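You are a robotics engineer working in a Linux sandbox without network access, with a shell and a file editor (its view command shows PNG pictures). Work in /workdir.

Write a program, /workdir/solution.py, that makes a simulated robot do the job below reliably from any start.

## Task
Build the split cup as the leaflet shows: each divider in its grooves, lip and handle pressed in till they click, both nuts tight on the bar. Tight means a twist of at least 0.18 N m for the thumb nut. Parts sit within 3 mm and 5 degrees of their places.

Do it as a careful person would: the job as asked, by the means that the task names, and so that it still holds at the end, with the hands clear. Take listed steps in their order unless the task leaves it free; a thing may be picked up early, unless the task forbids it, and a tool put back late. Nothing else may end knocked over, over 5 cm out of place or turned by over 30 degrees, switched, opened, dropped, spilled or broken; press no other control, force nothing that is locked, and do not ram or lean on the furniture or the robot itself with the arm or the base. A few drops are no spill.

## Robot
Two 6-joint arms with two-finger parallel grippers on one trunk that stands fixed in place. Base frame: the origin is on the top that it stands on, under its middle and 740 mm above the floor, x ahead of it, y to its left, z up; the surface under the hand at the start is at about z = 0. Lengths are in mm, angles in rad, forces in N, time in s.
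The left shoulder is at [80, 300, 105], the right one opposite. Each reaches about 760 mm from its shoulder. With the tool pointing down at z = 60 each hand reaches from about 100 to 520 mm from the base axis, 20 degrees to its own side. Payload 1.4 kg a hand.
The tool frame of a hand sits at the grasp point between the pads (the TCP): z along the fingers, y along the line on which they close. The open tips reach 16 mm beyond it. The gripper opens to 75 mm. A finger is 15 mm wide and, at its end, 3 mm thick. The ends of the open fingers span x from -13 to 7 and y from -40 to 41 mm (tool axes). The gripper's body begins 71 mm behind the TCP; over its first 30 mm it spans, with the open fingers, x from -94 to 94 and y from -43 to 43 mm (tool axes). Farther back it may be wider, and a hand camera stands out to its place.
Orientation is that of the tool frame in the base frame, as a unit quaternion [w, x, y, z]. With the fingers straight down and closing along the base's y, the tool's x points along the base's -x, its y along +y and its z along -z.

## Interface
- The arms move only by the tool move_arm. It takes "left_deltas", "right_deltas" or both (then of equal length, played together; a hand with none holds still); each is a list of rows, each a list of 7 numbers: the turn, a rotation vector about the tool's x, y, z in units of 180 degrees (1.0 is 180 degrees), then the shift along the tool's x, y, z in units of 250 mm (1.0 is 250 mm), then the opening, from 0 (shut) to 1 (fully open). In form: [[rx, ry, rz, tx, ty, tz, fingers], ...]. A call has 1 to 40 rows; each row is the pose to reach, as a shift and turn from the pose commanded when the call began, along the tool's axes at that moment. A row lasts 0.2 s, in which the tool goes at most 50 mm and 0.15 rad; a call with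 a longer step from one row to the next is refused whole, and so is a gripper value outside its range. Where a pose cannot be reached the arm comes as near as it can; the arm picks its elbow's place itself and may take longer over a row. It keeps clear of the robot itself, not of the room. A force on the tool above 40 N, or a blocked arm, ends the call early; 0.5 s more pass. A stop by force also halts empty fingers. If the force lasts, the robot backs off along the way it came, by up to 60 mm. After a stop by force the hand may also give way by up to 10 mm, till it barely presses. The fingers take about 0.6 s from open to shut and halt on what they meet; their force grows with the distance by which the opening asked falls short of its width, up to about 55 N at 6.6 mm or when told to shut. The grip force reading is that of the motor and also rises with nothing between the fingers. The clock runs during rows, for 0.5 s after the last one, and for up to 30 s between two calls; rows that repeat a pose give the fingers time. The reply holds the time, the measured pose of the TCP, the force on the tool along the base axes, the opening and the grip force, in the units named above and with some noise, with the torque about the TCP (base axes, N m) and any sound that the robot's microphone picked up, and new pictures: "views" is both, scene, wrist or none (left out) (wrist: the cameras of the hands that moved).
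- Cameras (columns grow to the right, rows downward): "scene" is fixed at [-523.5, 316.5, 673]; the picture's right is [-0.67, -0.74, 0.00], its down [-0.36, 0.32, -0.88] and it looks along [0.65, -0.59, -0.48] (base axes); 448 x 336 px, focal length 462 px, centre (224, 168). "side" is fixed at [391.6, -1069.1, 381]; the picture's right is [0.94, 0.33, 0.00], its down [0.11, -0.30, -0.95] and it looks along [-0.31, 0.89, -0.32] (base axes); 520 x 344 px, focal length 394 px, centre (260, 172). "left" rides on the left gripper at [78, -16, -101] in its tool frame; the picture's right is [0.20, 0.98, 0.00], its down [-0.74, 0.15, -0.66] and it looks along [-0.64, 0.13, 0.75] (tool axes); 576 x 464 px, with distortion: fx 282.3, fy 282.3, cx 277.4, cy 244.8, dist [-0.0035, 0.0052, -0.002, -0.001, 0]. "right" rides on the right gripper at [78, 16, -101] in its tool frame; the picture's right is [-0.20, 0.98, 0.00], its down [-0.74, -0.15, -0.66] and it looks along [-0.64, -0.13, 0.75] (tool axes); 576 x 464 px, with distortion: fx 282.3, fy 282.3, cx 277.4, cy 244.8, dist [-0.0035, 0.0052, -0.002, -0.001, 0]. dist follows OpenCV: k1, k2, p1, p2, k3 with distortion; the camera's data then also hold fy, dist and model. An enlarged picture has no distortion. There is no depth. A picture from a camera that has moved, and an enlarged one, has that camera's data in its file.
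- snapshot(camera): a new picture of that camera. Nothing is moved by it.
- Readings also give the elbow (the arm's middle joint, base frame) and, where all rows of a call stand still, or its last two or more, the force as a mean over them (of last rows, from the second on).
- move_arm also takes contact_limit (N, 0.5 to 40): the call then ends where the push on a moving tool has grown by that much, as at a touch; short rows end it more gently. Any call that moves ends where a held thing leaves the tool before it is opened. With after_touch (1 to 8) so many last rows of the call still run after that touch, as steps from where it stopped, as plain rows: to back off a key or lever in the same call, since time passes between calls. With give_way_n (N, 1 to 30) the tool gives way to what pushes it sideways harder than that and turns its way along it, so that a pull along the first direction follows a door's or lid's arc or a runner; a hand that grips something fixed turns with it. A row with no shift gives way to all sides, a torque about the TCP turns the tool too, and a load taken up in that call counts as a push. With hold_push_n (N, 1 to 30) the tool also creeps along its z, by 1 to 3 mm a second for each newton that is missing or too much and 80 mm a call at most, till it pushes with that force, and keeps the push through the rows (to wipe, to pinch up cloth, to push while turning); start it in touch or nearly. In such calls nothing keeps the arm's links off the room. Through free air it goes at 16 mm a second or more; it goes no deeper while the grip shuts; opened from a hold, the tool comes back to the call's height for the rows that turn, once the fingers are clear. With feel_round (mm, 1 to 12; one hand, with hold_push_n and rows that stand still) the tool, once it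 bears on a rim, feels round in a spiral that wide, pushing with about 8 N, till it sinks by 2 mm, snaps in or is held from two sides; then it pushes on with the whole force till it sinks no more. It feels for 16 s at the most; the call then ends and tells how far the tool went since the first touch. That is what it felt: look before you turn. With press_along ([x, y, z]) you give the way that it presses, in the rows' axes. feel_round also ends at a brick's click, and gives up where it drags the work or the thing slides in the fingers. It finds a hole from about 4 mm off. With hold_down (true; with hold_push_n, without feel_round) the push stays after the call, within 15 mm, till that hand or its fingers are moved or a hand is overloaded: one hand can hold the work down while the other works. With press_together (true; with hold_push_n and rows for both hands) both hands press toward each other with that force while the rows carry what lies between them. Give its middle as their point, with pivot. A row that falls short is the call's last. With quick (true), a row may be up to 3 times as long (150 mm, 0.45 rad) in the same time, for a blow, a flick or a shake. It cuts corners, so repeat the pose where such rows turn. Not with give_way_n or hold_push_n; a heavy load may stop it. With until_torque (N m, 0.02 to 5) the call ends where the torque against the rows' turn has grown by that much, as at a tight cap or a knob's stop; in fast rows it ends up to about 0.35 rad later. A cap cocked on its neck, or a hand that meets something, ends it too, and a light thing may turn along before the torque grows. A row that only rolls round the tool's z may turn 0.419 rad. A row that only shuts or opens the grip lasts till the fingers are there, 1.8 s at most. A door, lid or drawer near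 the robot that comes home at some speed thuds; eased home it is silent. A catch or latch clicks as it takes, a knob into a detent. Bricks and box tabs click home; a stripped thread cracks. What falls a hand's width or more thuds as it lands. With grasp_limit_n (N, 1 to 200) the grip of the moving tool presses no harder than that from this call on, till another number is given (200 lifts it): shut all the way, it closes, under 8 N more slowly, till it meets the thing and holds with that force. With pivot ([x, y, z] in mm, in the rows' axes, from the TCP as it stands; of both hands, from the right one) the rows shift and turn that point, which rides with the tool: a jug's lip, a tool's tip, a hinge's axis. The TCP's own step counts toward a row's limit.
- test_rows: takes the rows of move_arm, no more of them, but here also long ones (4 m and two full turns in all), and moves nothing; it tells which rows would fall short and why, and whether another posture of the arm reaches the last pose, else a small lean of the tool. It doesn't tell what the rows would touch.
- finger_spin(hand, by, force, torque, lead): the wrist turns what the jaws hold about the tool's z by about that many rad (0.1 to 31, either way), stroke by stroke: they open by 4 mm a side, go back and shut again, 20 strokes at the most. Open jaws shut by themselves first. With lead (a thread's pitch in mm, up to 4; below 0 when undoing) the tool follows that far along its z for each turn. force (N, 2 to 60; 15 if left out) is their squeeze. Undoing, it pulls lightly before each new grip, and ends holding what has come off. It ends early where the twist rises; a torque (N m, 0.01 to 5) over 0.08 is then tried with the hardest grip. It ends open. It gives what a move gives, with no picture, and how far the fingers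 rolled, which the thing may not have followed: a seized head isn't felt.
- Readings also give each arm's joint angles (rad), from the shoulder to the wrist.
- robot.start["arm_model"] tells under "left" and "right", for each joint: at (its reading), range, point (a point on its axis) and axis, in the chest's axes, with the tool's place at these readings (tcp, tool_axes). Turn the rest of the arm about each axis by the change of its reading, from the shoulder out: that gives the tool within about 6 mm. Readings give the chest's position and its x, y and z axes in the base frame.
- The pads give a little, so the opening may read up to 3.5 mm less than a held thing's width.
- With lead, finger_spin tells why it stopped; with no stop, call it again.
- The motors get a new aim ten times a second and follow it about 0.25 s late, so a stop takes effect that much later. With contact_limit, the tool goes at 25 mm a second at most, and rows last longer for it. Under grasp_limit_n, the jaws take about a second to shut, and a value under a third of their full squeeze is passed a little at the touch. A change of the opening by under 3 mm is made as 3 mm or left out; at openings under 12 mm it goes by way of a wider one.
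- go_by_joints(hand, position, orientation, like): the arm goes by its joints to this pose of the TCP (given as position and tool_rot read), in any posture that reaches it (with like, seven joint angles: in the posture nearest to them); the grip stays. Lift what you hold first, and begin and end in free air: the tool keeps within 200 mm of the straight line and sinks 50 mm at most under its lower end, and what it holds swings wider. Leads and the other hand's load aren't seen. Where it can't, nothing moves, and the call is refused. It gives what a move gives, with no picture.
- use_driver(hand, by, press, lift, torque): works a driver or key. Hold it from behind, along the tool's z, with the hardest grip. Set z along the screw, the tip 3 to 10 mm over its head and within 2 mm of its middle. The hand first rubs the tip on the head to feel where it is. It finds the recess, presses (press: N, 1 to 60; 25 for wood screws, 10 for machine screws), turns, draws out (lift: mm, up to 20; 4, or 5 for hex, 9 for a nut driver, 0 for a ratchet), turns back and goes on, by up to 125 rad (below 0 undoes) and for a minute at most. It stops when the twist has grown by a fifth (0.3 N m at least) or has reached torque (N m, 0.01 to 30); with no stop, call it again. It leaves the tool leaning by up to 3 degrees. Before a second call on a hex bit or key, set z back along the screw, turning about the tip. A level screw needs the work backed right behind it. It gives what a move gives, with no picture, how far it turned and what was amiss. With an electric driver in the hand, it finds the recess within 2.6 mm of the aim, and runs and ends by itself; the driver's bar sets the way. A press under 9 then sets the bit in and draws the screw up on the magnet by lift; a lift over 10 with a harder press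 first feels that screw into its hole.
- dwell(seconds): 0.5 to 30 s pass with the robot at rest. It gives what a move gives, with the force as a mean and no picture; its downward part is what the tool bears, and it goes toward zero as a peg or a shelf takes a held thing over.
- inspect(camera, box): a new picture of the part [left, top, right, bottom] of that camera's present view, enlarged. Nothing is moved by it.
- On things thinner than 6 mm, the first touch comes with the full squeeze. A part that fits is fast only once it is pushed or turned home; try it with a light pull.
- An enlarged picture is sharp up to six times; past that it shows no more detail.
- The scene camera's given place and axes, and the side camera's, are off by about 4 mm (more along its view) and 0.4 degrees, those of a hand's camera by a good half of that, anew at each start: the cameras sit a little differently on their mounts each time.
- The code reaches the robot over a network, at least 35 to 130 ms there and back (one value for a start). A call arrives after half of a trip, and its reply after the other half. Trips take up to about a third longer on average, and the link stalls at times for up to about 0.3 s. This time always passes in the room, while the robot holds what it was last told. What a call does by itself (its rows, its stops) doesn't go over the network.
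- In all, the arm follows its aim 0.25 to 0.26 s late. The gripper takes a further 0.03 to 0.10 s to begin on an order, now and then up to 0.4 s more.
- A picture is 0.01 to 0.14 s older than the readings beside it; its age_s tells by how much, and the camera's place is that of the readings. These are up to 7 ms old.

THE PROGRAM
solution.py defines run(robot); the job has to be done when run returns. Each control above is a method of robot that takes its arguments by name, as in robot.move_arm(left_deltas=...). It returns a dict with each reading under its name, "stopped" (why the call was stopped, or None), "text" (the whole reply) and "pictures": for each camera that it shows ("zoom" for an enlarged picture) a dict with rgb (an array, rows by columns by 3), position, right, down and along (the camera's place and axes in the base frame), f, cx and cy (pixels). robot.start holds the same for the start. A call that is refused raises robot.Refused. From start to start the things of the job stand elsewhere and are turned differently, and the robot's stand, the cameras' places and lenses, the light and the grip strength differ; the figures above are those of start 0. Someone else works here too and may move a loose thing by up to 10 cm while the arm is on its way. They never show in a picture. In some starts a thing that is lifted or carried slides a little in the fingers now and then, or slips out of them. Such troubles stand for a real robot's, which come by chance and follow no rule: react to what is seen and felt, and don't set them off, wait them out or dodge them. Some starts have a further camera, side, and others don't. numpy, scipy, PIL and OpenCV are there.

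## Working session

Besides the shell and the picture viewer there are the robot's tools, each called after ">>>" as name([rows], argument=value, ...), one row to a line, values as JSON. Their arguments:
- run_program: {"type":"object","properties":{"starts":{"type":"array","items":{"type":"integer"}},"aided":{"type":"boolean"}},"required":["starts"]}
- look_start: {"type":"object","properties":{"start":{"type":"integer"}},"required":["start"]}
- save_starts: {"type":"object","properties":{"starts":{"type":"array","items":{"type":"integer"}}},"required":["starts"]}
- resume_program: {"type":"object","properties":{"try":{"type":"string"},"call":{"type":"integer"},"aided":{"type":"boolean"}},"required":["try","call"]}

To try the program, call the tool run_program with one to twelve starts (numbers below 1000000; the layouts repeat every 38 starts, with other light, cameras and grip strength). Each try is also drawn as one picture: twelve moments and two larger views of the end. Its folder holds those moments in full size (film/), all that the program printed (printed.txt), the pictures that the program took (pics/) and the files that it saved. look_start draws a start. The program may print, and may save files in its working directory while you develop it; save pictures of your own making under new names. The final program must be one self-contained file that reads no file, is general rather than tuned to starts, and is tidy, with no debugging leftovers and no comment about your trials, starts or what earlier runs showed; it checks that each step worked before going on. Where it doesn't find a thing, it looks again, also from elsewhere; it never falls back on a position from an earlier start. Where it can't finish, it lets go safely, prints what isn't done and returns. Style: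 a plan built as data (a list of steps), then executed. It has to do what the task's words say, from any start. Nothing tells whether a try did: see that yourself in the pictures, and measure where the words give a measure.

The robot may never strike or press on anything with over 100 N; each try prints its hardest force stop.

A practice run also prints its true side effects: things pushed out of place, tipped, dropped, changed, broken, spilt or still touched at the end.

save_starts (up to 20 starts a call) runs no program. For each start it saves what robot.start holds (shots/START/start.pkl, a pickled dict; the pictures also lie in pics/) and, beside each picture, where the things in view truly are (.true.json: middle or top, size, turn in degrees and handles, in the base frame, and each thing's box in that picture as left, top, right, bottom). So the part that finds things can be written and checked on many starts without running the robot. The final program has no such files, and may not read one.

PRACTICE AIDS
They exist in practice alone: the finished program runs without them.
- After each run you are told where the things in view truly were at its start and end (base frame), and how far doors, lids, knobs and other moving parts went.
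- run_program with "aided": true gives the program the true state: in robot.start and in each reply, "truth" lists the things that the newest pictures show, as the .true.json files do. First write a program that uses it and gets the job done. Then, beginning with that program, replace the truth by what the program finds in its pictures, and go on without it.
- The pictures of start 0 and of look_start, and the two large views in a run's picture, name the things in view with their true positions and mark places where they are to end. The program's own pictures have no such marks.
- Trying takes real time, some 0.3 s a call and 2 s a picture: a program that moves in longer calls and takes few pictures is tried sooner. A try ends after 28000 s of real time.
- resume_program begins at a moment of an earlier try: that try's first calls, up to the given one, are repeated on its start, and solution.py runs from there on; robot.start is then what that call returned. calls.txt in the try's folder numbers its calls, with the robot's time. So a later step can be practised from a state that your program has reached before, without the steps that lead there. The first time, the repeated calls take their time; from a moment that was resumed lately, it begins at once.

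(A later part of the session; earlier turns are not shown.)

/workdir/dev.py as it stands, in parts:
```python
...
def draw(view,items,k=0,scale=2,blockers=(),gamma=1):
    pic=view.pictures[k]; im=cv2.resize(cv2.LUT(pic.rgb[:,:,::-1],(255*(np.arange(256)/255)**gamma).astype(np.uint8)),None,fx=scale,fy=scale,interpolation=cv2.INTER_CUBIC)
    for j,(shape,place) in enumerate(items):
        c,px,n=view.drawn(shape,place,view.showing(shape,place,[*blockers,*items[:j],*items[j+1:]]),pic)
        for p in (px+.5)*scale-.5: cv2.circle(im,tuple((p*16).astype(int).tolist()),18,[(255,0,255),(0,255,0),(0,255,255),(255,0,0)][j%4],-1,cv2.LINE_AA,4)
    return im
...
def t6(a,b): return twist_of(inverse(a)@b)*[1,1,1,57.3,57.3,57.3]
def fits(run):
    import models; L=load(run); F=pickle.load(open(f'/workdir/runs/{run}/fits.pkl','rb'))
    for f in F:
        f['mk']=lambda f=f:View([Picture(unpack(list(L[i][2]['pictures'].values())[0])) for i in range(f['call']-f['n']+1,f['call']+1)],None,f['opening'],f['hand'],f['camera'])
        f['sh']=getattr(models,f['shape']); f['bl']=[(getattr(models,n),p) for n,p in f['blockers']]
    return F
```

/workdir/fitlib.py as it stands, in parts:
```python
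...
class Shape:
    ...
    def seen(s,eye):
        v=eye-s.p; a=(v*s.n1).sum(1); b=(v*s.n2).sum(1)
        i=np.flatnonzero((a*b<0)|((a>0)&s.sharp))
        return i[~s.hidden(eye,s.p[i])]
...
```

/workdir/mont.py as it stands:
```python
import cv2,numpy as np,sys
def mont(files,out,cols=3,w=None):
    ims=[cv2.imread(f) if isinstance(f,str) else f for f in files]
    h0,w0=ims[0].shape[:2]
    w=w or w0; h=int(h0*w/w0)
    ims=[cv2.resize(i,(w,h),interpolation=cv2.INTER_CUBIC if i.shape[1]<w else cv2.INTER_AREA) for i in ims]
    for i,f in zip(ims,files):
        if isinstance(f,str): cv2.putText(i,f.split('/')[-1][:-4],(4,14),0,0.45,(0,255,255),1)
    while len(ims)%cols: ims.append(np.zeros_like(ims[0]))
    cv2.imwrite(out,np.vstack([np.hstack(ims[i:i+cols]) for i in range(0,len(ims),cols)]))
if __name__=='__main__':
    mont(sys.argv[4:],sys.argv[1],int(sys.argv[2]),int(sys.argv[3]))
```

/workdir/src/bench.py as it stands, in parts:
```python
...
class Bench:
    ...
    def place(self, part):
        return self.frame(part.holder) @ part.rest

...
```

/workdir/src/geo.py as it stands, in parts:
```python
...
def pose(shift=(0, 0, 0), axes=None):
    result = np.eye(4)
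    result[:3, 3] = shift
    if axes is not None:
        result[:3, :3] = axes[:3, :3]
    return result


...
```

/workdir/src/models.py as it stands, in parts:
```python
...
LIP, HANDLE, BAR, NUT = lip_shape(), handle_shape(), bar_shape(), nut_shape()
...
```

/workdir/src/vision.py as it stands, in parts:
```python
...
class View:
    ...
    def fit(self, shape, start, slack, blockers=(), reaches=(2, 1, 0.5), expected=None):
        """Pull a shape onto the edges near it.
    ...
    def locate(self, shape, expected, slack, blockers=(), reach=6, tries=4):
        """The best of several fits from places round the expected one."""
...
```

```bash
cd /workdir && cat src/shapes.py src/models.py; cat t_slid.py ov.py dev.py
```

```text
from geo import *

# ---------------------------------------------------------------- shapes, as their edges


def box(x0, x1, y0, y1, z0, z1):
    return np.array([[x, y, z] for x in (x0, x1) for y in (y0, y1) for z in (z0, z1)], float)


def rounded_box(x0, x1, y0, y1, z0, z1, radius):
    core = box(x0 + radius, x1 - radius, y0 + radius, y1 - radius, z0 + radius, z1 - radius)
    outward = np.sign(core - core.mean(0)) * radius
    return np.vstack([core + outward * np.roll([1, 0.36, 0.36], k) for k in range(3)])


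def peg(half_x, half_y, height, taper):
    """An upright box on the origin whose foot narrows by the taper's x and y over its z."""
    x, y = half_x - taper[0], half_y - taper[1]
    return np.vstack([box(-half_x, half_x, -half_y, half_y, taper[2], height), rectangle(-x, x, -y, y, 0)[:4]])


def prism(outline, x0, x1):
    return np.array([[x, y, z] for x in (x0, x1) for y, z in outline], float)


def ring(radius, z, x=0.0, y=0.0, corners=24, lobe=0.0):
    angle = np.linspace(0, 2 * np.pi, corners + 1)
    radius = radius * (1 + lobe * np.cos(12 * angle))
    return np.c_[x + radius * np.cos(angle), y + radius * np.sin(angle), np.full(corners + 1, z)]


def rectangle(x0, x1, y0, y1, z):
    return np.array([[x0, y0, z], [x1, y0, z], [x1, y1, z], [x0, y1, z], [x0, y0, z]], float)


class Shape:
    """Points along the edges of a rigid thing, and the convex solids that may hide them.

    Sharp solids show their creases and outline, smooth ones their outline only, and blocks
    just hide. Wires are lines that show wherever nothing is in front of them.
    """

    def __init__(self, sharp=(), smooth=(), blocks=(), wires=(), spacing=2.0):
        self.pieces = (sharp, smooth, blocks, wires)
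        solids = [*sharp, *smooth, *blocks]
        self.corners = np.vstack([*solids, *wires])
        self.volumes = []
        edges = [(a, b, np.zeros(3), np.zeros(3), True) for wire in wires for a, b in zip(wire, wire[1:])]
        for index, corners in enumerate(solids):
            hull = ConvexHull(corners)
            distinct = np.unique(hull.equations.round(4), axis=0, return_index=True)[1]
            middle = corners.mean(0)
            self.volumes.append((hull.equations[distinct], middle, np.linalg.norm(corners - middle, axis=1).max()))
            if index < len(sharp) + len(smooth):
                edges += self.hull_edges(hull, index < len(sharp))
        samples = []
        for a, b, left, right, crease in edges:
            count = max(round(np.linalg.norm(b - a) / spacing + 0.2), 4 if crease and left.any() else 0)
            samples += [[*(a + (b - a) * (k + 0.5) / count), *unit(b - a), *left, *right, crease] for k in range(count)]
        samples = np.array(samples).reshape(-1, 13)
        self.points, self.directions, self.left, self.right = np.split(samples[:, :12], 4, axis=1)
        self.crease = samples[:, 12] > 0
        self.middle = (self.points if len(samples) else self.corners).mean(0)

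    @staticmethod
    def hull_edges(hull, sharp):
        normals, edges = hull.equations[:, :3], []
        for face, (triangle, neighbours) in enumerate(zip(hull.simplices, hull.neighbors)):
            for corner, other in enumerate(neighbours):
                bend = normals[face] @ normals[other]
                if other > face and bend < 0.9999:
                    a, b = hull.points[np.delete(triangle, corner)]
                    edges.append((a, b, normals[face], normals[other], sharp and bend < 0.8))
        return edges

    def hides(self, eye, points, margin=-0.03):
        """Which points have one of the solids, grown by the margin, between them and the eye."""
        hidden, rays = np.zeros(len(points), bool), points - eye
        directions = unit(rays)
        for planes, middle, radius in self.volumes:
            offset = middle - eye
            passing = offset @ offset - (directions @ offset) ** 2 < (radius + 2 * max(margin, 0)) ** 2
            near = np.flatnonzero(passing & ~hidden)
            if len(near):
                slope = rays[near] @ planes[:, :3].T
                slope[np.abs(slope) < 1e-9] = 1e-9
                crossing = (margin - planes[:, :3] @ eye - planes[:, 3]) / slope
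                enters = np.where(slope < 0, crossing, 0).max(1).clip(0)
                hidden[near] = enters < np.where(slope > 0, crossing, 1).min(1).clip(None, 1)
        return hidden

    def distance(self, points):
        """About how far points lie outside the solids; below zero inside."""
        return np.min([(points @ planes[:, :3].T + planes[:, 3]).max(1) for planes, _, _ in self.volumes], axis=0)

    def seen_from(self, eye):
        toward = eye - self.points
        left, right = (toward * self.left).sum(1), (toward * self.right).sum(1)
        showing = np.flatnonzero((left * right < 0) | ((left >= 0) & self.crease))
        return showing[~self.hides(eye, self.points[showing])]


def assembled(placed):
    """One shape from pairs of a shape and its place."""
    return Shape(*([apply(place, piece) for shape, place in placed for piece in shape.pieces[kind]] for kind in range(4)))
from shapes import *

# ---------------------------------------------------------------- the hand and the things of the job

TIP = 16.5
CAMERA_MOUNT = pose((76.47, 15.91, -99.84), turn_matrix((-0.5148, -0.6328, 1.6895)))

RIM, FLOOR, GROOVE_PITCH = 76.3, 10.3, 19.0
STUD_X, STUD_TOP, POST_TOP = 69.2, 112.6, 92.3
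DIVIDER_SHOULDER, DIVIDER_TOP = 66.0, 82.0
BOARD_TOP, RAIL_TOP = 6.0, 30.0
RACK_SLOTS = (-80, -40, 0, 40, 80)
BAR_HEIGHT, NUT_HEIGHT = 12.0, 15.0


def on_both_fingers(points, opening):
    return [(np.array(points, float) + [0, opening / 2, 0]) * [1, side, 1] for side in (1, -1)]


def finger_outline(opening):
    """The fingers' outline as the hand's camera sees it."""
    outer = [(3.5, 18, -35.8), (3.26, 7.54, -10.5), (2.95, 2.84, 16.2), (3.2, 1.6, 16.5), (2.68, 0, 16.5)]
    inner = [(-8.3, 0, 16.55), (-25.4, 0, -4.8), (-55.7, 2.7, -35.8)] if opening > 45 else []
    return Shape(wires=on_both_fingers(outer + inner, opening), spacing=1.0)


@lru_cache(maxsize=None)
def hand_shape(opening, with_camera=False):
    levels = [(TIP, 3, -8.5, 3), (-10.5, 3.5, -31, 7.6), (-36, 4, -56, 18.5), (-71, 5, -92, 27)]
    corners = [(x, y, z) for z, front, back, thick in levels for x in (front, back) for y in (0, thick)]
    fingers = [piece for first in (0, 4, 8) for piece in on_both_fingers(corners[first:first + 8], opening)]
    return Shape(blocks=[*fingers, box(-94, 8, -45, 45, -180, -68), *[box(8, 98, -12, 42, -125, -82)] * with_camera])


def cup_shape():
    angles = np.linspace(0, 2 * np.pi, 25)
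    wall = [np.array([(r * np.cos(a), r * np.sin(a), z) for z in (BOARD_TOP, RIM)
                      for r, a in ((56.4, a0), (56.4, a1), (58.75, a0), (58.75, (a0 + a1) / 2), (58.75, a1))])
            for a0, a1 in zip(angles - 0.005, angles[1:] + 0.005)]
    sharp = [box(-95, 95, -70, 70, 0, BOARD_TOP), box(-8.4, 8.4, 58, 76, 42.3, 72.1),
             box(-15.5, 15.5, -68.4, -56.6, 46.4, 71.2)]
    smooth, wires = [], [ring(58.8, RIM, corners=96), ring(55.9, RIM, corners=96)]
    blocks = [*wall, np.vstack([ring(57, BOARD_TOP), ring(57, FLOOR)])]
    for side in (1, -1):
        sharp.append(box(side * 58, side * 78.7, -8.8, 8.8, BOARD_TOP, POST_TOP))
        smooth.append(np.vstack([ring(r, z, side * STUD_X, corners=16)
                                 for r, z in ((4, POST_TOP - 1), (4, STUD_TOP - 1), (3, STUD_TOP))]))
        blocks.append(box(side * 66, side * 88, -20, 20, BOARD_TOP, 22))
        for groove in range(-2, 3):
            end = (49.3, 45.5, 33.2)[abs(groove)]
            for x in groove * GROOVE_PITCH + np.array([-4.55, -3.2, 3.2, 4.55]):
                wires.append(np.array([(x, side * end, RIM), (x, side * np.sqrt(55.9 ** 2 - x * x), RIM)]))
    return Shape(sharp, smooth, blocks, wires)


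def rack_shape():
    rails = [box(x + side * 1.4, x + side * 7.8, -25, 25, BOARD_TOP, RAIL_TOP) for x in RACK_SLOTS for side in (1, -1)]
    return Shape([box(-94, 94, -39, 39, 0, BOARD_TOP), *rails])


def stand_shape():
    return Shape([box(-65, 65, -45, 45, 0, BOARD_TOP), box(-46.6, -23.4, -33.7, -10.5, BOARD_TOP, 60.3),
                  box(16.5, 53.5, 0, 16, BOARD_TOP, 43)])


def divider_shape(half_width):
    tab = [(15, DIVIDER_SHOULDER - 1), (15, DIVIDER_TOP - 3), (12, DIVIDER_TOP)]
    return Shape([peg(1.25, half_width, DIVIDER_SHOULDER, (0.6, 3, 6)),
                  prism(tab + [(-y, z) for y, z in tab], -1.25, 1.25)], spacing=1.5)


def lip_shape():
    wall = [(8, 27), (8, 42.4), (-24, 42.4), (-28.1, 33.4), (-5, 26.8)]
    floor = [(8, 27), (8, 29.1), (-28.1, 33.6), (-28.1, 33.4), (-5, 26.8)]
    return Shape([prism(wall, 18, 20.5), prism(wall, -20.5, -18), prism(floor, -18.5, 18.5),
                  peg(12, 2, 27.5, (2, 1.2, 4))], spacing=1.2)


def handle_shape():
    return Shape([peg(5, 5, 27, (1.5, 1.5, 4))], spacing=1.2,
                 smooth=[rounded_box(-7.8, 7.8, -7.8, 51.7, 25.7, 39.9, 2.9),
                         rounded_box(-7.8, 7.8, 38, 51.7, -22, 39, 2.9)])


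def bar_shape():
    holes = [ring(4.85, BAR_HEIGHT, y=side * STUD_X) for side in (1, -1)]
    return Shape([box(-10.92, 10.92, -82.8, 82.8, 0, BAR_HEIGHT)], wires=holes, spacing=1.5)


def nut_shape():
    head, hub = np.vstack([ring(14.2, 5), ring(14.2, NUT_HEIGHT - 0.8)]), np.vstack([ring(10, 0), ring(10, 5)])
    rims = [ring(14.8, z, corners=96, lobe=0.034) for z in (5.3, NUT_HEIGHT - 0.8)]
    return Shape(blocks=[head, hub], wires=[*rims, ring(4.3, NUT_HEIGHT)], spacing=1.0)


TRUNK = Shape(smooth=[np.vstack([ring(48, 0), ring(48, 45), ring(30, 95, -5)]),
                      np.vstack([ring(20, 60), ring(20, 400, -90)])], spacing=8)
SHOULDER = Shape(smooth=[np.vstack([ring(66, 0), ring(66, 350)])], spacing=8)
CUP, RACK, STAND = cup_shape(), rack_shape(), stand_shape()
LIP, HANDLE, BAR, NUT = lip_shape(), handle_shape(), bar_shape(), nut_shape()
WIDE, MEDIUM, NARROW = divider_shape(55.3), divider_shape(51.4), divider_shape(39.2)
FULL_RACK = Shape(RACK.pieces[0], blocks=[box(x - 3, x + 3, -half, half, BOARD_TOP, BOARD_TOP + top) for x in RACK_SLOTS
                                          for half, top in ((56, DIVIDER_SHOULDER), (16, DIVIDER_TOP))])
LIP_IN_STAND = shifted(35.06, 8.5, 18.4) @ turned(x=2)
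HANDLE_IN_STAND = shifted(-35, -22.9, 35.2) @ turned(x=-3.06)
FULL_STAND = assembled([(STAND, np.eye(4)), (LIP, LIP_IN_STAND), (HANDLE, HANDLE_IN_STAND)])
from dev import *
from models import *
ev=lambda m:(m.quality-.5)*m.length
def test(F):
  for f in F:
    v=f['mk'](); shape=f['sh']; expected=f['before']; t=time.time()
    loose=(0.12,8,12,8,0.12,8 if f['shape']=='NUT' else 0.12)
    tip=apply(v.hand,(0,0,TIP)); ax=expected[:3,0]
    firm=v.locate(shape,expected,(0.3, 0.7, 0.7, 0.7, 0.3, 0.3),f['bl'],reach=0,tries=1)
    ms=[v.fit(shape,swung(expected@shifted(0,y,z),tip,ax*np.radians(a)),loose,f['bl'],(4,2.5,1.5,1,.5)) for a in (-45,-30,-15,0,15,30,45) for y in (-6,0,6) for z in (0,-7,-14)]
    m=max(ms,key=ev); m=v.fit(shape,m.place,loose,f['bl'],(1,.5,.3))
    print(f['call'],f['shape'],'firm %.2f %d'%(firm.quality,firm.length),'%.2f'%m.quality,m.length,t6(expected,m.place),'%.1f'%(time.time()-t),np.sort(np.round([ev(x) for x in ms]))[::-1][:6])
test([f for f in fits('024_start11') if f['fn']=='sight_held' and f['call']>=380][:12])
test([f for f in fits('023_start8') if f['fn']=='sight_held' and f['shape'] in('NUT','BAR')])
# python ov.py run call[:fn] ...   overlays of recorded fits
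from dev import *
ims=[]
for a in sys.argv[1:]:
    if '_start' in a: F=fits(a); continue
    c,*fn=a.split(':')
    f=[f for f in F if f['call']==int(c) and (not fn or fn[0] in f['fn'])][0]; v=f['mk']()
    k=len(v.pictures)-1 if f['fn']=='sight_fixture' else 0
    im=draw(v,[(f['sh'],f['after'])],k,1,f['bl'],.6); cv2.putText(im,a,(5,15),0,.5,(0,255,255)); ims.append(cv2.resize(im,(480,387),interpolation=cv2.INTER_AREA))
while len(ims)>3 and len(ims)%3: ims.append(ims[0]*0)
cv2.imwrite('pics/a.png',np.vstack([np.hstack(ims[i:i+3]) for i in range(0,len(ims),3)]))
import sys,pickle,time,glob; sys.path.insert(0,'/workdir/src')
from calibration import *
from mont import mont
np.set_printoptions(precision=2,suppress=True,linewidth=220)
def load(run):
    L=pickle.load(open(f'/workdir/runs/{run}/log.pkl','rb'))
    return L
def unpack(v): return dict(v,rgb=cv2.imdecode(np.frombuffer(v['rgb'],np.uint8),1))
def readq(ch,r):
    t=r['right_tool_rot']; return ch.solve(pose(r['right_position'],Rotation.from_quat(t[1:]+t[:1]).as_matrix()),np.array(r['right_joint angles'])[MOVING_JOINTS])
def views(run):
    L=load(run); ch=Chain(L[0][2]); V={}
    for i,(n,kw,r) in enumerate(L):
        if 'right_position' in r: last=r
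        for k in ('right','zoom'):
            if k in r.get('pictures',{}): V[i]=View([Picture(unpack(r['pictures'][k]))],readq(ch,last),last['right_opening'])
    return ch,V,L
def draw(view,items,k=0,scale=2,blockers=(),gamma=1):
    pic=view.pictures[k]; im=cv2.resize(cv2.LUT(pic.rgb[:,:,::-1],(255*(np.arange(256)/255)**gamma).astype(np.uint8)),None,fx=scale,fy=scale,interpolation=cv2.INTER_CUBIC)
    for j,(shape,place) in enumerate(items):
        c,px,n=view.drawn(shape,place,view.showing(shape,place,[*blockers,*items[:j],*items[j+1:]]),pic)
        for p in (px+.5)*scale-.5: cv2.circle(im,tuple((p*16).astype(int).tolist()),18,[(255,0,255),(0,255,0),(0,255,255),(255,0,0)][j%4],-1,cv2.LINE_AA,4)
    return im
def g6(a,b):
    g=gap_between(a,b); return np.r_[g[:3],np.degrees(g[3:])]
def prep(run):
    ch,V,L=views(run); cal=Calibration(ch); cal.learn_mount(V[sorted(V)[1]])
    for v in V.values(): v.hand=np.eye(4); v.camera=cal.mount
    return V
def t6(a,b): return twist_of(inverse(a)@b)*[1,1,1,57.3,57.3,57.3]
def fits(run):
    import models; L=load(run); F=pickle.load(open(f'/workdir/runs/{run}/fits.pkl','rb'))
    for f in F:
        f['mk']=lambda f=f:View([Picture(unpack(list(L[i][2]['pictures'].values())[0])) for i in range(f['call']-f['n']+1,f['call']+1)],None,f['opening'],f['hand'],f['camera'])
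        f['sh']=getattr(models,f['shape']); f['bl']=[(getattr(models,n),p) for n,p in f['blockers']]
    return F
```

```bash
cd /workdir && grep -n "" runs/027_start9/debug.txt | sed -n '/click in the handle/,$p' | cut -c1-230 | head -70; cat exp/drop.py; cat ext.py rp.py t_hold.py
```

```text
204:[503] STEP click in the handle 0
205:[503]   holds [10.79 18.33] tips [ 0. 21. 17.] lean 0.21 heading 90.25
206:[513]   fixture stand 0.85 [ 0.38  0.22  0.09 -0.09 -0.02  0.06]
207:[513]   resting handle 0.89 [ 1.21 -0.03  0.18  0.15 -2.45 -0.29]
208:[515]   settle 1 0.64
209:[520]   settle 2 0.45
210:[521]   grip 15.4 [-0.04  0.13  0.06 -0.04 -0.15 -0.03]
211:[522]   held handle 0.93 [ 0.04 -0.32 -0.04 -0.18  0.04  0.06] slid 0.85 [-0.02 -2.45  0.81  0.6  -0.   -0.01]
212:[527] TROUBLE INJECTED drop
213:[529] ext picture
214:[529] STEP click in the handle 1
215:[533]   holds [11.06 18.92] tips [ 0. 21. 17.] lean 0.21 heading 90.01
216:[540]   fixture stand 0.79 [-0.31  0.36 -0.17  0.18 -0.02  0.  ]
217:[540]   resting handle 0.91 [-0.32  0.34 -0.3  -0.31 -0.16  0.11]
218:[540]   holds [ 9.91 17.63] tips [ 0. 21. 17.] lean 0.21 heading 90.13
219:[550]   fixture stand 0.85 [ 0.82 -0.42  0.21 -0.19 -0.12 -0.08]
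220:[550]   resting handle 0.82 [ 0.74  0.06 -0.1  -0.04 -1.25 -0.14]
221:[552]   settle 1 0.73
222:[558]   settle 3 0.48
223:[559]   grip 15.4 [ 0.32 -0.06 -1.05 -0.4   0.19 -0.12]
224:[560]   held handle 0.88 [ 0.01 -0.52  0.03 -0.08  0.07  0.06] slid 0.91 [-0.07 -2.7   1.86 -1.27 -0.   -0.02]
225:[572]   held handle 0.63 [-0.14 -0.33  0.2  -0.11  0.08 -0.04] slid 0.7 [-0.12  3.45  1.71  8.15 -0.   -0.04]
226:[572]   SLID
227:[572]   fixture cup 0.88 [ 0.29  0.05 -0.13 -0.29 -0.   -0.04]
228:[573]   settle 0 0.31
229:[575]   held handle 0.71 [-0.06 -0.17  0.32 -0.07 -0.08  0.06] slid 0.65 [-0.03 -4.81  0.25 -9.07  0.01 -0.01]
230:[575]   fixture cup 0.9 [ 0.44 -0.02 -0.01  0.   -0.15  0.06]
231:[575]   lined up 0.63 [-0.62 -0.12 32.72] [-0.11 -0.13  0.29]
232:[580]   settle 4 0.42
233:[582]   held handle 0.73 [-0.08 -0.15  0.22 -0.13 -0.03  0.06] slid 0.69 [-0.07 -2.32 -0.17 -4.49  0.04 -0.03]
234:[582]   fixture cup 0.89 [ 0.18 -0.48 -0.12  0.04  0.18 -0.28]
235:[582]   lined up 0.63 [-0.54  0.32 27.56] [-0.12 -0.01  0.18]
236:[583]   entered [ 0.93  2.18 15.37] [ 0.44 -0.39  0.01] [0.3 0.8 0.8]
237:[584]   HELD UP [ 0.54  2.05  9.54  0.53 -0.47  0.09]
238:[584] TROUBLE the hand met something on its way down
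239:[586] ext picture
240:[586] STEP click in the handle 2
241:[595]   HELD UP [ 1.04  6.08 10.69  3.1  -1.01 -0.02]
242:[595] TROUBLE the hand met something on its way down
243:[597] ext picture
244:[597] STEP click in the handle 3
245:[610]   held handle 0.72 [-0.04 -0.41 -0.04 -0.38 -0.12  0.1 ] slid 0.77 [-0.04 -1.66 -0.35 -3.04 -0.02  0.01]
246:[610]   fixture cup 0.23 [ 0.58  0.7   0.63 -0.37 -0.18  0.98]
247:[610] TROUBLE the cup isn't where it was
248:[612] ext picture
249:[612] STEP click in the handle 4
250:[621]   HELD UP [ 3.27  6.12 13.06  3.12 -1.99 -0.09]
251:[621] TROUBLE the hand met something on its way down
252:[623] ext picture
253:[623] STEP click in the handle 5
254:[636]   find cup 0.22 0.49 [ 272.82 -285.35   -0.72] 178.28
255:[637]   find cup 0.17 0.71 [ 328.14 -220.12    0.27] -84.63
256:[643]   find cup 0.17 0.93 [ 403.63 -225.83    0.88] -179.27
257:[644]   find cup 0.26 0.44 [ 350.43 -295.23    0.26] -84.72
258:[646]   >> {'the right upper arm leant on something, up to 5 N': ''}
259:[647]   >> {'the right upper arm leant on something, up to 7 N': ''}
260:[648]   >> {'the right upper arm leant on something, up to 6 N': ''}
261:[650]   >> {'the right upper arm leant on something, up to 6 N': ''}
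262:[651]   >> {'the right upper arm leant on something, up to 6 N': ''}
263:[653]   >> {'the right upper arm leant on something, up to 6 N': ''}
264:[654]   >> {'the right upper arm leant on something, up to 6 N': ''}
265:[656]   >> {'the right upper arm leant on something, up to 6 N': ''}
266:[657]   >> {'the right upper arm leant on something, up to 6 N': ''}
267:[659]   >> {'the right upper arm leant on something, up to 6 N': ''}
268:[660]   >> {'the right upper arm leant on something, up to 6 N': ''}
269:[662]   >> {'the right upper arm leant on something, up to 6 N': ''}
270:[663]   >> {'the right upper arm leant on something, up to 6 N': ''}
271:[665]   >> {'the right upper arm leant on something, up to 6 N': ''}
272:[666]   >> {'the right upper arm leant on something, up to 18 N': ''}
273:[667]   >> {'the right upper arm leant on something, up to 18 N': ''}
_DROPS={"medium divider":16,"lip":10,"handle":12,"bar":60,"nut":60}
_lift=lift
def lift(bench,part):
    h=_DROPS.pop(part.kind.name,None)
    if h is None: return _lift(bench,part)
    arm=bench.arm
    if h>40: _lift(bench,part); h-=39
    arm.glide(shifted(z=h)@arm.goal_pose,step=6)
    arm.set_opening(part.kind.width+8); arm.glide(shifted(z=35)@arm.goal_pose,step=8); arm.set_opening(0); arm.set_opening(0)
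    arm.goal, arm.lead, arm.adrift = arm.goal+arm.lead, np.zeros(6), True
    raise Trouble("INJECTED drop")
# python ext.py run out cols w idx...
from dev import *
run,out,cols,w,*idx=sys.argv[1:]; L=load(run); fs=[]
for i in idx:
    for k,v in L[int(i)][2]['pictures'].items():
        f=f'/tmp/{i}_{k}.png'; cv2.imwrite(f,unpack(v)['rgb'][:,:,::-1]); fs.append(f)
import subprocess; subprocess.run(['python','mont.py',out,cols,w,*fs])
# replay a recorded try with the present sources up to a call; gives the bench
from dev import *
import builtins; builtins.dbg=lambda *a:0; builtins.g6=g6; builtins.t6=t6; builtins.truth=lambda *a:0
import plan
class Stop(BaseException): pass
class Rob:
    class Refused(Exception): pass
    def __init__(s,L,stop): s.L=L; s.i=0; s.stop=stop; s.start=s.full(L[0][2])
    def full(s,r): return dict(r,pictures={k:unpack(v) for k,v in r.get('pictures',{}).items()})
    def __getattr__(s,name):
        def call(**kw):
            s.i+=1
            if s.i>s.stop: raise Stop
            if s.L[s.i][0]!=name: print('deviates at',s.i); raise Stop
            return s.full(s.L[s.i][2])
        return call
def replay(run,stop):
    if isinstance(stop,str): stop=int([l for l in open(f'/workdir/runs/{run}/debug.txt') if stop in l][0].split(']')[0][1:])
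    r=Rob(load(run),stop); b=plan.Bench(plan.Arm(r))
    def tp(b): r.i+=2
    builtins.trouble_pictures=tp
    try:
        for s in plan.PLAN: plan.carry_out(b,s)
    except Stop: pass
    return b
from dev import *
import builtins; builtins.dbg=lambda *a:0
from plan import *
L=load('022_start21'); s=dict(L[0][2]); s['pictures']={k:unpack(v) for k,v in s['pictures'].items()}
class R: start=s
arm=Arm(R); b=Bench(arm)
b.frames['cup']=shifted(279.5,-216)@turned(z=45); b.frames['stand']=shifted(282,60)@turned(z=45); b.frames['rack']=shifted(250,-450)
src={POURING_LIP:('stand',LIP_IN_STAND),CUP_HANDLE:('stand',HANDLE_IN_STAND)}
for st in PLAN:
    if st.action is fit:
        k,m,rest=st.arguments; p=Part(k,*src.get(k,('rack',shifted(0,0,6)) if k in DIVIDERS else ('table',shifted(500,0)))); b.parts.append(p)
        print(k.name,[(round(b.room_for_hand(b.place(p)@h,k.opening,p),1).item(),round(b.room_for_hand(b.place(p)@h,round(k.width),p),1).item(),round(b.room_for_hand(b.frames['cup']@rest@h,round(k.width),p),1).item(),round(b.room_for_hand(b.frames['cup']@rest@h,round(k.width+7),p),1).item()) for h in k.holds[:9]])
        p.holder,p.rest='cup',rest
```

```bash
cd /workdir && cat runs/027_start9/printed.txt | head -30; ls runs/027_start9; python ov.py 027_start9 522 560 572:held 575:held 582:held 610:held
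```

```text
Trying to slide in the first medium divider: INJECTED drop.
Trying to click in the lip: INJECTED drop.
Trying to click in the handle: INJECTED drop.
Trying to click in the handle: the hand met something on its way down.
Trying to click in the handle: the hand met something on its way down.
Trying to click in the handle: the cup isn't where it was.
Trying to click in the handle: the hand met something on its way down.
Trying to click in the handle: the cup isn't to be seen.
Not done: click in the handle; find the bar; lay the bar over the studs; find the first nut; find the second nut; screw the first nut tight; screw the second nut tight.
cpu 72 calls 792 pictures 188
calls.txt
debug.txt
film
film.png
fits.pkl
log.pkl
pics
printed.txt
solution.py
```

View /workdir/pics/a.png

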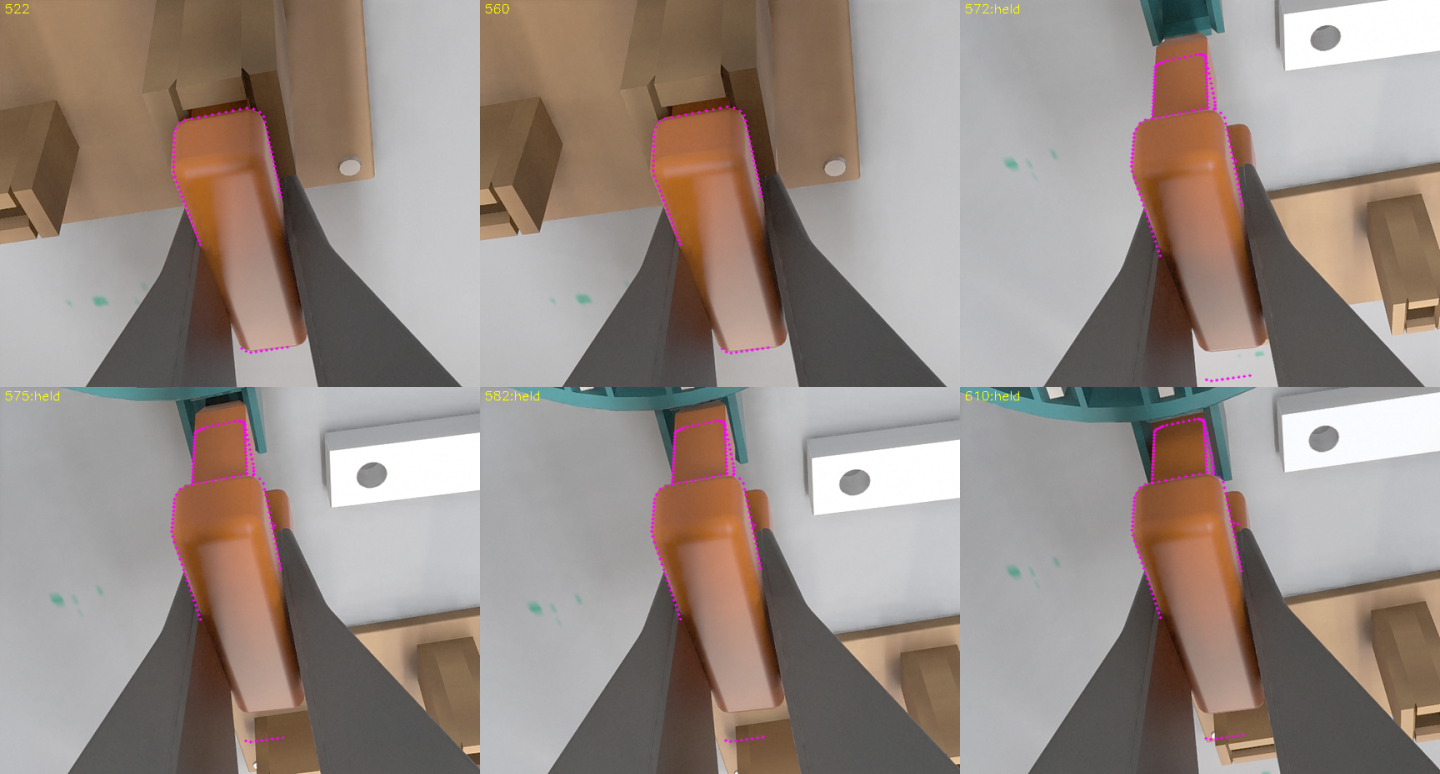

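```bash
cd /workdir && cat > t_h.py <<'E'
from dev import *
from models import *
F=[f for f in fits('027_start9') if f['fn']=='sight_held' and f['call']==572]
f=F[0]; v=f['mk'](); e=f['before']
firm=v.locate(HANDLE,e,(0.3, 0.7, 0.7, 0.7, 0.3, 0.3),f['bl'],reach=0,tries=1)
free=v.fit(HANDLE,e,(1,8,12,8,2,2),f['bl'],(2.5,1.5,1,.5,.3))
loose=v.fit(HANDLE,e,(.12,8,12,8,.12,.12),f['bl'],(2.5,1.5,1,.5,.3))
for m in firm,free,loose: print(m.quality,m.length,t6(e,m.place))
cv2.imwrite('pics/a.png',np.hstack([draw(v,[(HANDLE,m.place)],0,2,f['bl'],.7)[:,330:830] for m in (firm,free,loose)]))
E
python t_h.py
```

```text
0.6280644403821889 288 [-0.14 -0.33  0.2  -0.11  0.08 -0.04]
0.9090260776220583 288 [-1.35 -0.77  0.61 -0.3   2.44 -0.06]
0.6058513983322258 288 [-0.1  -1.45  1.26 -0.84  0.01 -0.03]
```

View /workdir/pics/a.png

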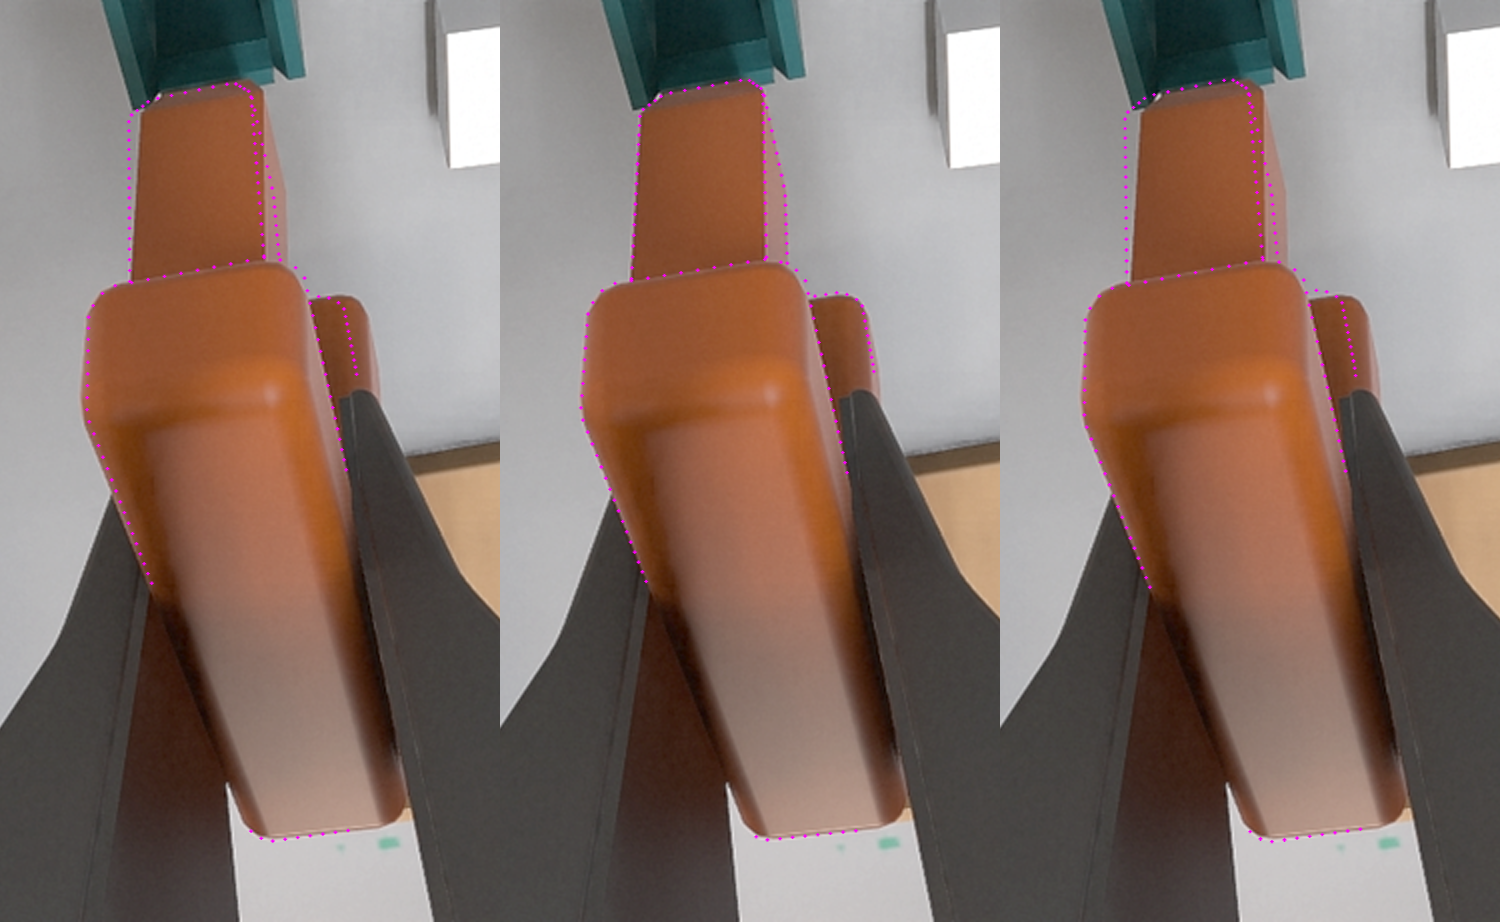

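```bash
cd /workdir && cat > t_h2.py <<'E'
from dev import *
from models import *
import os
from multiprocessing import Pool
def job(run):
    out=[]; seen={}
    for f in fits(run):
        if f['fn']!='sight_held': continue
        k=f['shape']; seen[k]=seen.get(k,0)+1
        if seen[k] not in (2,3): continue
        v=f['mk'](); e=f['before']; sh=f['sh']
        firm=v.locate(sh,e,(0.3, 0.7, 0.7, 0.7, 0.3, 0.3),f['bl'],reach=0,tries=1)
        free=v.locate(sh,e,(.7,.7,.7,.7,2,1),f['bl'],reach=0,tries=1)
        out.append((k,run,f['call'],firm.quality,free.quality,t6(e@pose(sh.middle),free.place@pose(sh.middle)),t6(firm.place,free.place)))
    return out
runs=sorted(r for r in os.listdir('runs') if r[:3] in('025','026') and os.path.exists(f'runs/{r}/fits.pkl'))
with Pool(2) as p: R=sum(p.map(job,runs),[])
for k in ('WIDE','MEDIUM','NARROW','LIP','HANDLE','BAR','NUT'):
    S=[r for r in R if r[0]==k and r[4]>.55]
    print(k,len(S),'firm',np.quantile([r[3] for r in S],[0,.1,.5]),'free',np.quantile([r[4] for r in S],[0,.1,.5]),'mean',np.mean([r[5] for r in S],0),'sd',np.std([r[5] for r in S],0),'max foot',np.abs([r[6] for r in S]).max(0))
for r in R:
    if r[0]=='HANDLE': print(r[1:3],'%.2f %.2f'%r[3:5],r[5])
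E
python t_h2.py
```

```text
WIDE 46 firm [0.87 0.9  0.94] free [0.87 0.9  0.94] mean [-0.03 -0.03 -0.02 -0.01 -0.    0.03] sd [0.07 0.09 0.14 0.15 0.12 0.05] max foot [0.02 0.05 0.13 0.04 0.03 0.04]
MEDIUM 46 firm [0.82 0.91 0.93] free [0.83 0.91 0.93] mean [-0.03 -0.02  0.    0.02  0.02  0.03] sd [0.06 0.07 0.13 0.16 0.12 0.06] max foot [0.05 0.11 0.17 0.08 0.05 0.13]
NARROW 46 firm [0.78 0.88 0.93] free [0.78 0.88 0.93] mean [-0.04 -0.08  0.04  0.01 -0.    0.06] sd [0.06 0.13 0.11 0.14 0.12 0.07] max foot [0.03 0.16 0.07 0.13 0.02 0.08]
LIP 46 firm [0.62 0.75 0.87] free [0.63 0.78 0.87] mean [-0.01  0.06 -0.07  0.15  0.11 -0.01] sd [0.06 0.22 0.34 0.35 0.29 0.13] max foot [0.88 1.19 0.46 1.42 1.55 0.37]
HANDLE 44 firm [0.66 0.79 0.87] free [0.81 0.84 0.87] mean [-0.07  0.05 -0.06  0.08  0.26 -0.03] sd [0.14 0.25 0.25 0.2  0.58 0.16] max foot [0.77 0.34 0.45 0.58 1.7  0.38]
BAR 42 firm [0.65 0.86 0.89] free [0.74 0.87 0.91] mean [ 0.1   0.02 -0.29  0.14 -0.96  0.07] sd [0.24 0.3  0.39 0.26 1.77 0.09] max foot [1.15 0.7  0.93 1.01 4.66 0.33]
NUT 42 firm [0.84 0.86 0.88] free [0.84 0.86 0.88] mean [ 0.01 -0.01 -0.11  0.07 -0.05 -0.03] sd [0.04 0.16 0.4  0.16 0.1  0.06] max foot [0.06 0.02 0.03 0.04 0.22 0.1 ]
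('025_start18', 491) 0.41 0.43 [-0.18  0.27  0.24 -0.49 -0.89  0.12]
('025_start18', 495) 0.86 0.85 [ 0.   -0.51  0.31 -0.38 -0.54 -0.21]
('025_start19', 455) 0.76 0.86 [-0.31 -0.36  0.13 -0.2   1.34 -0.05]
('025_start19', 461) 0.81 0.84 [-0.12 -0.09  0.1   0.01  0.92  0.02]
('025_start20', 449) 0.66 0.87 [-0.36  0.   -0.09  0.17  1.92  0.05]
('025_start20', 452) 0.73 0.86 [-0.27 -0.07  0.26  0.31  1.49  0.09]
('025_start22', 448) 0.91 0.92 [-0.09  0.65 -0.38  0.47  0.7  -0.02]
('025_start22', 454) 0.88 0.87 [ 0.09  0.06 -0.14  0.05  0.2  -0.13]
('025_start23', 429) 0.84 0.85 [-0.25  0.18  0.1   0.03  0.67  0.11]
('025_start23', 435) 0.85 0.84 [-0.11  0.06 -0.03 -0.03  0.33  0.22]
('025_start24', 448) 0.47 0.52 [-0.28 -0.38 -0.09  0.1  -1.22  0.  ]
('025_start24', 459) 0.88 0.89 [ 0.13  0.01 -0.04 -0.1  -0.44 -0.26]
('025_start25', 521) 0.87 0.88 [-0.17  0.15  0.12  0.4   0.31  0.09]
('025_start25', 526) 0.85 0.86 [-0.   -0.09 -0.02 -0.15  0.05 -0.03]
('025_start26', 471) 0.88 0.88 [-0.14  0.23 -0.23  0.2   0.21  0.03]
('025_start26', 479) 0.84 0.84 [-0.   -0.09  0.02 -0.1  -0.02 -0.02]
('025_start27', 485) 0.80 0.81 [-0.06 -0.03  0.02  0.08 -0.26 -0.02]
('025_start27', 493) 0.85 0.85 [-0.03  0.13 -0.19 -0.07 -0.19  0.11]
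('025_start28', 464) 0.88 0.87 [-0.12  0.55 -0.33  0.32  0.57  0.08]
('025_start28', 474) 0.85 0.85 [-0.01  0.11 -0.13  0.22  0.18  0.07]
('025_start29', 488) 0.76 0.89 [-0.51  0.32  0.09  0.4   1.44  0.35]
('025_start29', 494) 0.79 0.85 [-0.25 -0.28  0.08 -0.36  1.1   0.18]
('025_start97', 458) 0.87 0.87 [-0.06  0.63 -0.27  0.22 -0.22  0.01]
('025_start97', 464) 0.86 0.86 [ 0.01  0.09 -0.1   0.44 -0.06  0.  ]
('026_start135', 490) 0.85 0.87 [ 0.15  0.22 -0.2   0.1  -0.83 -0.11]
('026_start135', 497) 0.88 0.88 [ 0.07  0.06 -0.04  0.07 -0.32 -0.17]
('026_start2', 437) 0.88 0.89 [-0.14 -0.06 -0.02  0.06  0.38 -0.1 ]
('026_start2', 442) 0.87 0.87 [ 0.05  0.06  0.02  0.09  0.11 -0.09]
('026_start30', 442) 0.89 0.90 [-0.03 -0.22  0.11 -0.08 -0.06 -0.2 ]
('026_start30', 453) 0.89 0.90 [ 0.07 -0.08  0.08 -0.17 -0.17 -0.2 ]
('026_start31', 447) 0.87 0.87 [-0.18  0.31 -0.26  0.2   0.58  0.14]
('026_start31', 458) 0.88 0.88 [-0.02  0.1  -0.08  0.1   0.23  0.08]
('026_start32', 461) 0.83 0.83 [-0.02 -0.47 -1.3   0.   -0.52 -0.55]
('026_start32', 466) 0.88 0.89 [ 0.08 -0.19  0.11 -0.21 -0.35 -0.27]
('026_start33', 529) 0.84 0.85 [-0.03 -0.12  0.12 -0.   -0.33 -0.1 ]
('026_start33', 537) 0.86 0.85 [ 0.07 -0.02  0.05 -0.05 -0.25 -0.19]
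('026_start34', 502) 0.89 0.89 [-0.22  0.24 -0.17  0.21  0.33  0.12]
('026_start34', 513) 0.88 0.88 [-0.03  0.12 -0.05  0.12  0.07  0.07]
('026_start35', 449) 0.87 0.88 [-0.06  0.27 -0.24  0.29  0.84 -0.24]
('026_start35', 455) 0.85 0.85 [ 0.11 -0.14  0.05 -0.1   0.34 -0.21]
('026_start36', 480) 0.88 0.88 [-0.24 -0.16  0.1  -0.02  0.45 -0.12]
('026_start36', 489) 0.86 0.86 [ 0.02 -0.08  0.04 -0.03  0.09 -0.03]
('026_start37', 509) 0.90 0.90 [-0.11  0.22 -0.17  0.25  0.    0.06]
('026_start37', 519) 0.89 0.89 [-0.04  0.01  0.15  0.22 -0.03  0.03]
('026_start4', 451) 0.90 0.90 [-0.08  0.45 -0.33  0.33  0.66 -0.02]
('026_start4', 462) 0.88 0.89 [-0.03  0.13 -0.09  0.13  0.27  0.15]
```

```bash
cd /workdir && sed -n '/STEP find the bar/,$p' runs/027_start21/debug.txt | cut -c1-200 | head -50; python ext.py 027_start21 pics/a.png 3 500 634 635 645 646 657 658
```

```text
[618] STEP find the bar 0
[625]   find bar 0.86 1.0 [ 167.03 -159.51   -0.9 ] 144.84
[626]   find bar 0.69 1.0 [ 162.44 -167.6    -2.71] 144.86
[626] STEP lay the bar over the studs 0
[626]   holds [ 38.62  51.39 133.16 153.54 162.43] tips [ 0. 58.  3.] lean -0.26 heading 54.84
[633]   HELD UP [-1.64 -0.29  5.35  0.32 -0.3   0.33]
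[633] TROUBLE the hand met something on its way down
[635] ext picture
[635] STEP lay the bar over the studs 1
[637]   holds [ 48.62  51.39 133.16 162.43 163.5 ] tips [ 0. 58.  3.] lean -0.26 heading 54.84
[644]   HELD UP [-1.75 -0.28  5.13  0.22 -0.36  0.18]
[644] TROUBLE the hand met something on its way down
[646] ext picture
[646] STEP lay the bar over the studs 2
[648]   holds [ 51.39  58.62 133.16 162.43 163.5 ] tips [ 0. 58.  5.] lean -0.5 heading 54.84
[656]   HELD UP [-3.16  1.29 13.85  0.7  -0.58 -0.46]
[656] TROUBLE the hand met something on its way down
[658] ext picture
[658] STEP lay the bar over the studs 3
[660]   holds [ 58.62  61.39 133.16 162.43 163.5 ] tips [ 0. 58.  3.] lean -0.26 heading 54.84
[667]   HELD UP [-1.27 -0.41  5.17  0.45 -0.12 -0.09]
[667] TROUBLE the hand met something on its way down
[669] ext picture
[669] STEP lay the bar over the studs 4
[671]   holds [ 61.39  68.62 133.16 162.43 163.5 ] tips [ 0. 58.  5.] lean -0.5 heading 54.84
[679]   HELD UP [-1.36 -0.12 15.72  0.74 -1.08 -0.2 ]
[679] TROUBLE the hand met something on its way down
[681] ext picture
[681] STEP lay the bar over the studs 5
[683]   holds [ 68.62  71.39 133.16 162.43 163.5 ] tips [ 0. 58.  3.] lean -0.26 heading 54.84
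[691]   HELD UP [-1.74  1.12 15.43  1.63 -1.13 -0.24]
[691] TROUBLE the hand met something on its way down
[693] ext picture
[693] STEP free the hand 0
[695] STEP put back what is in hand 0
[695] STEP empty the hand 0
[695] STEP take the hand clear 0
```

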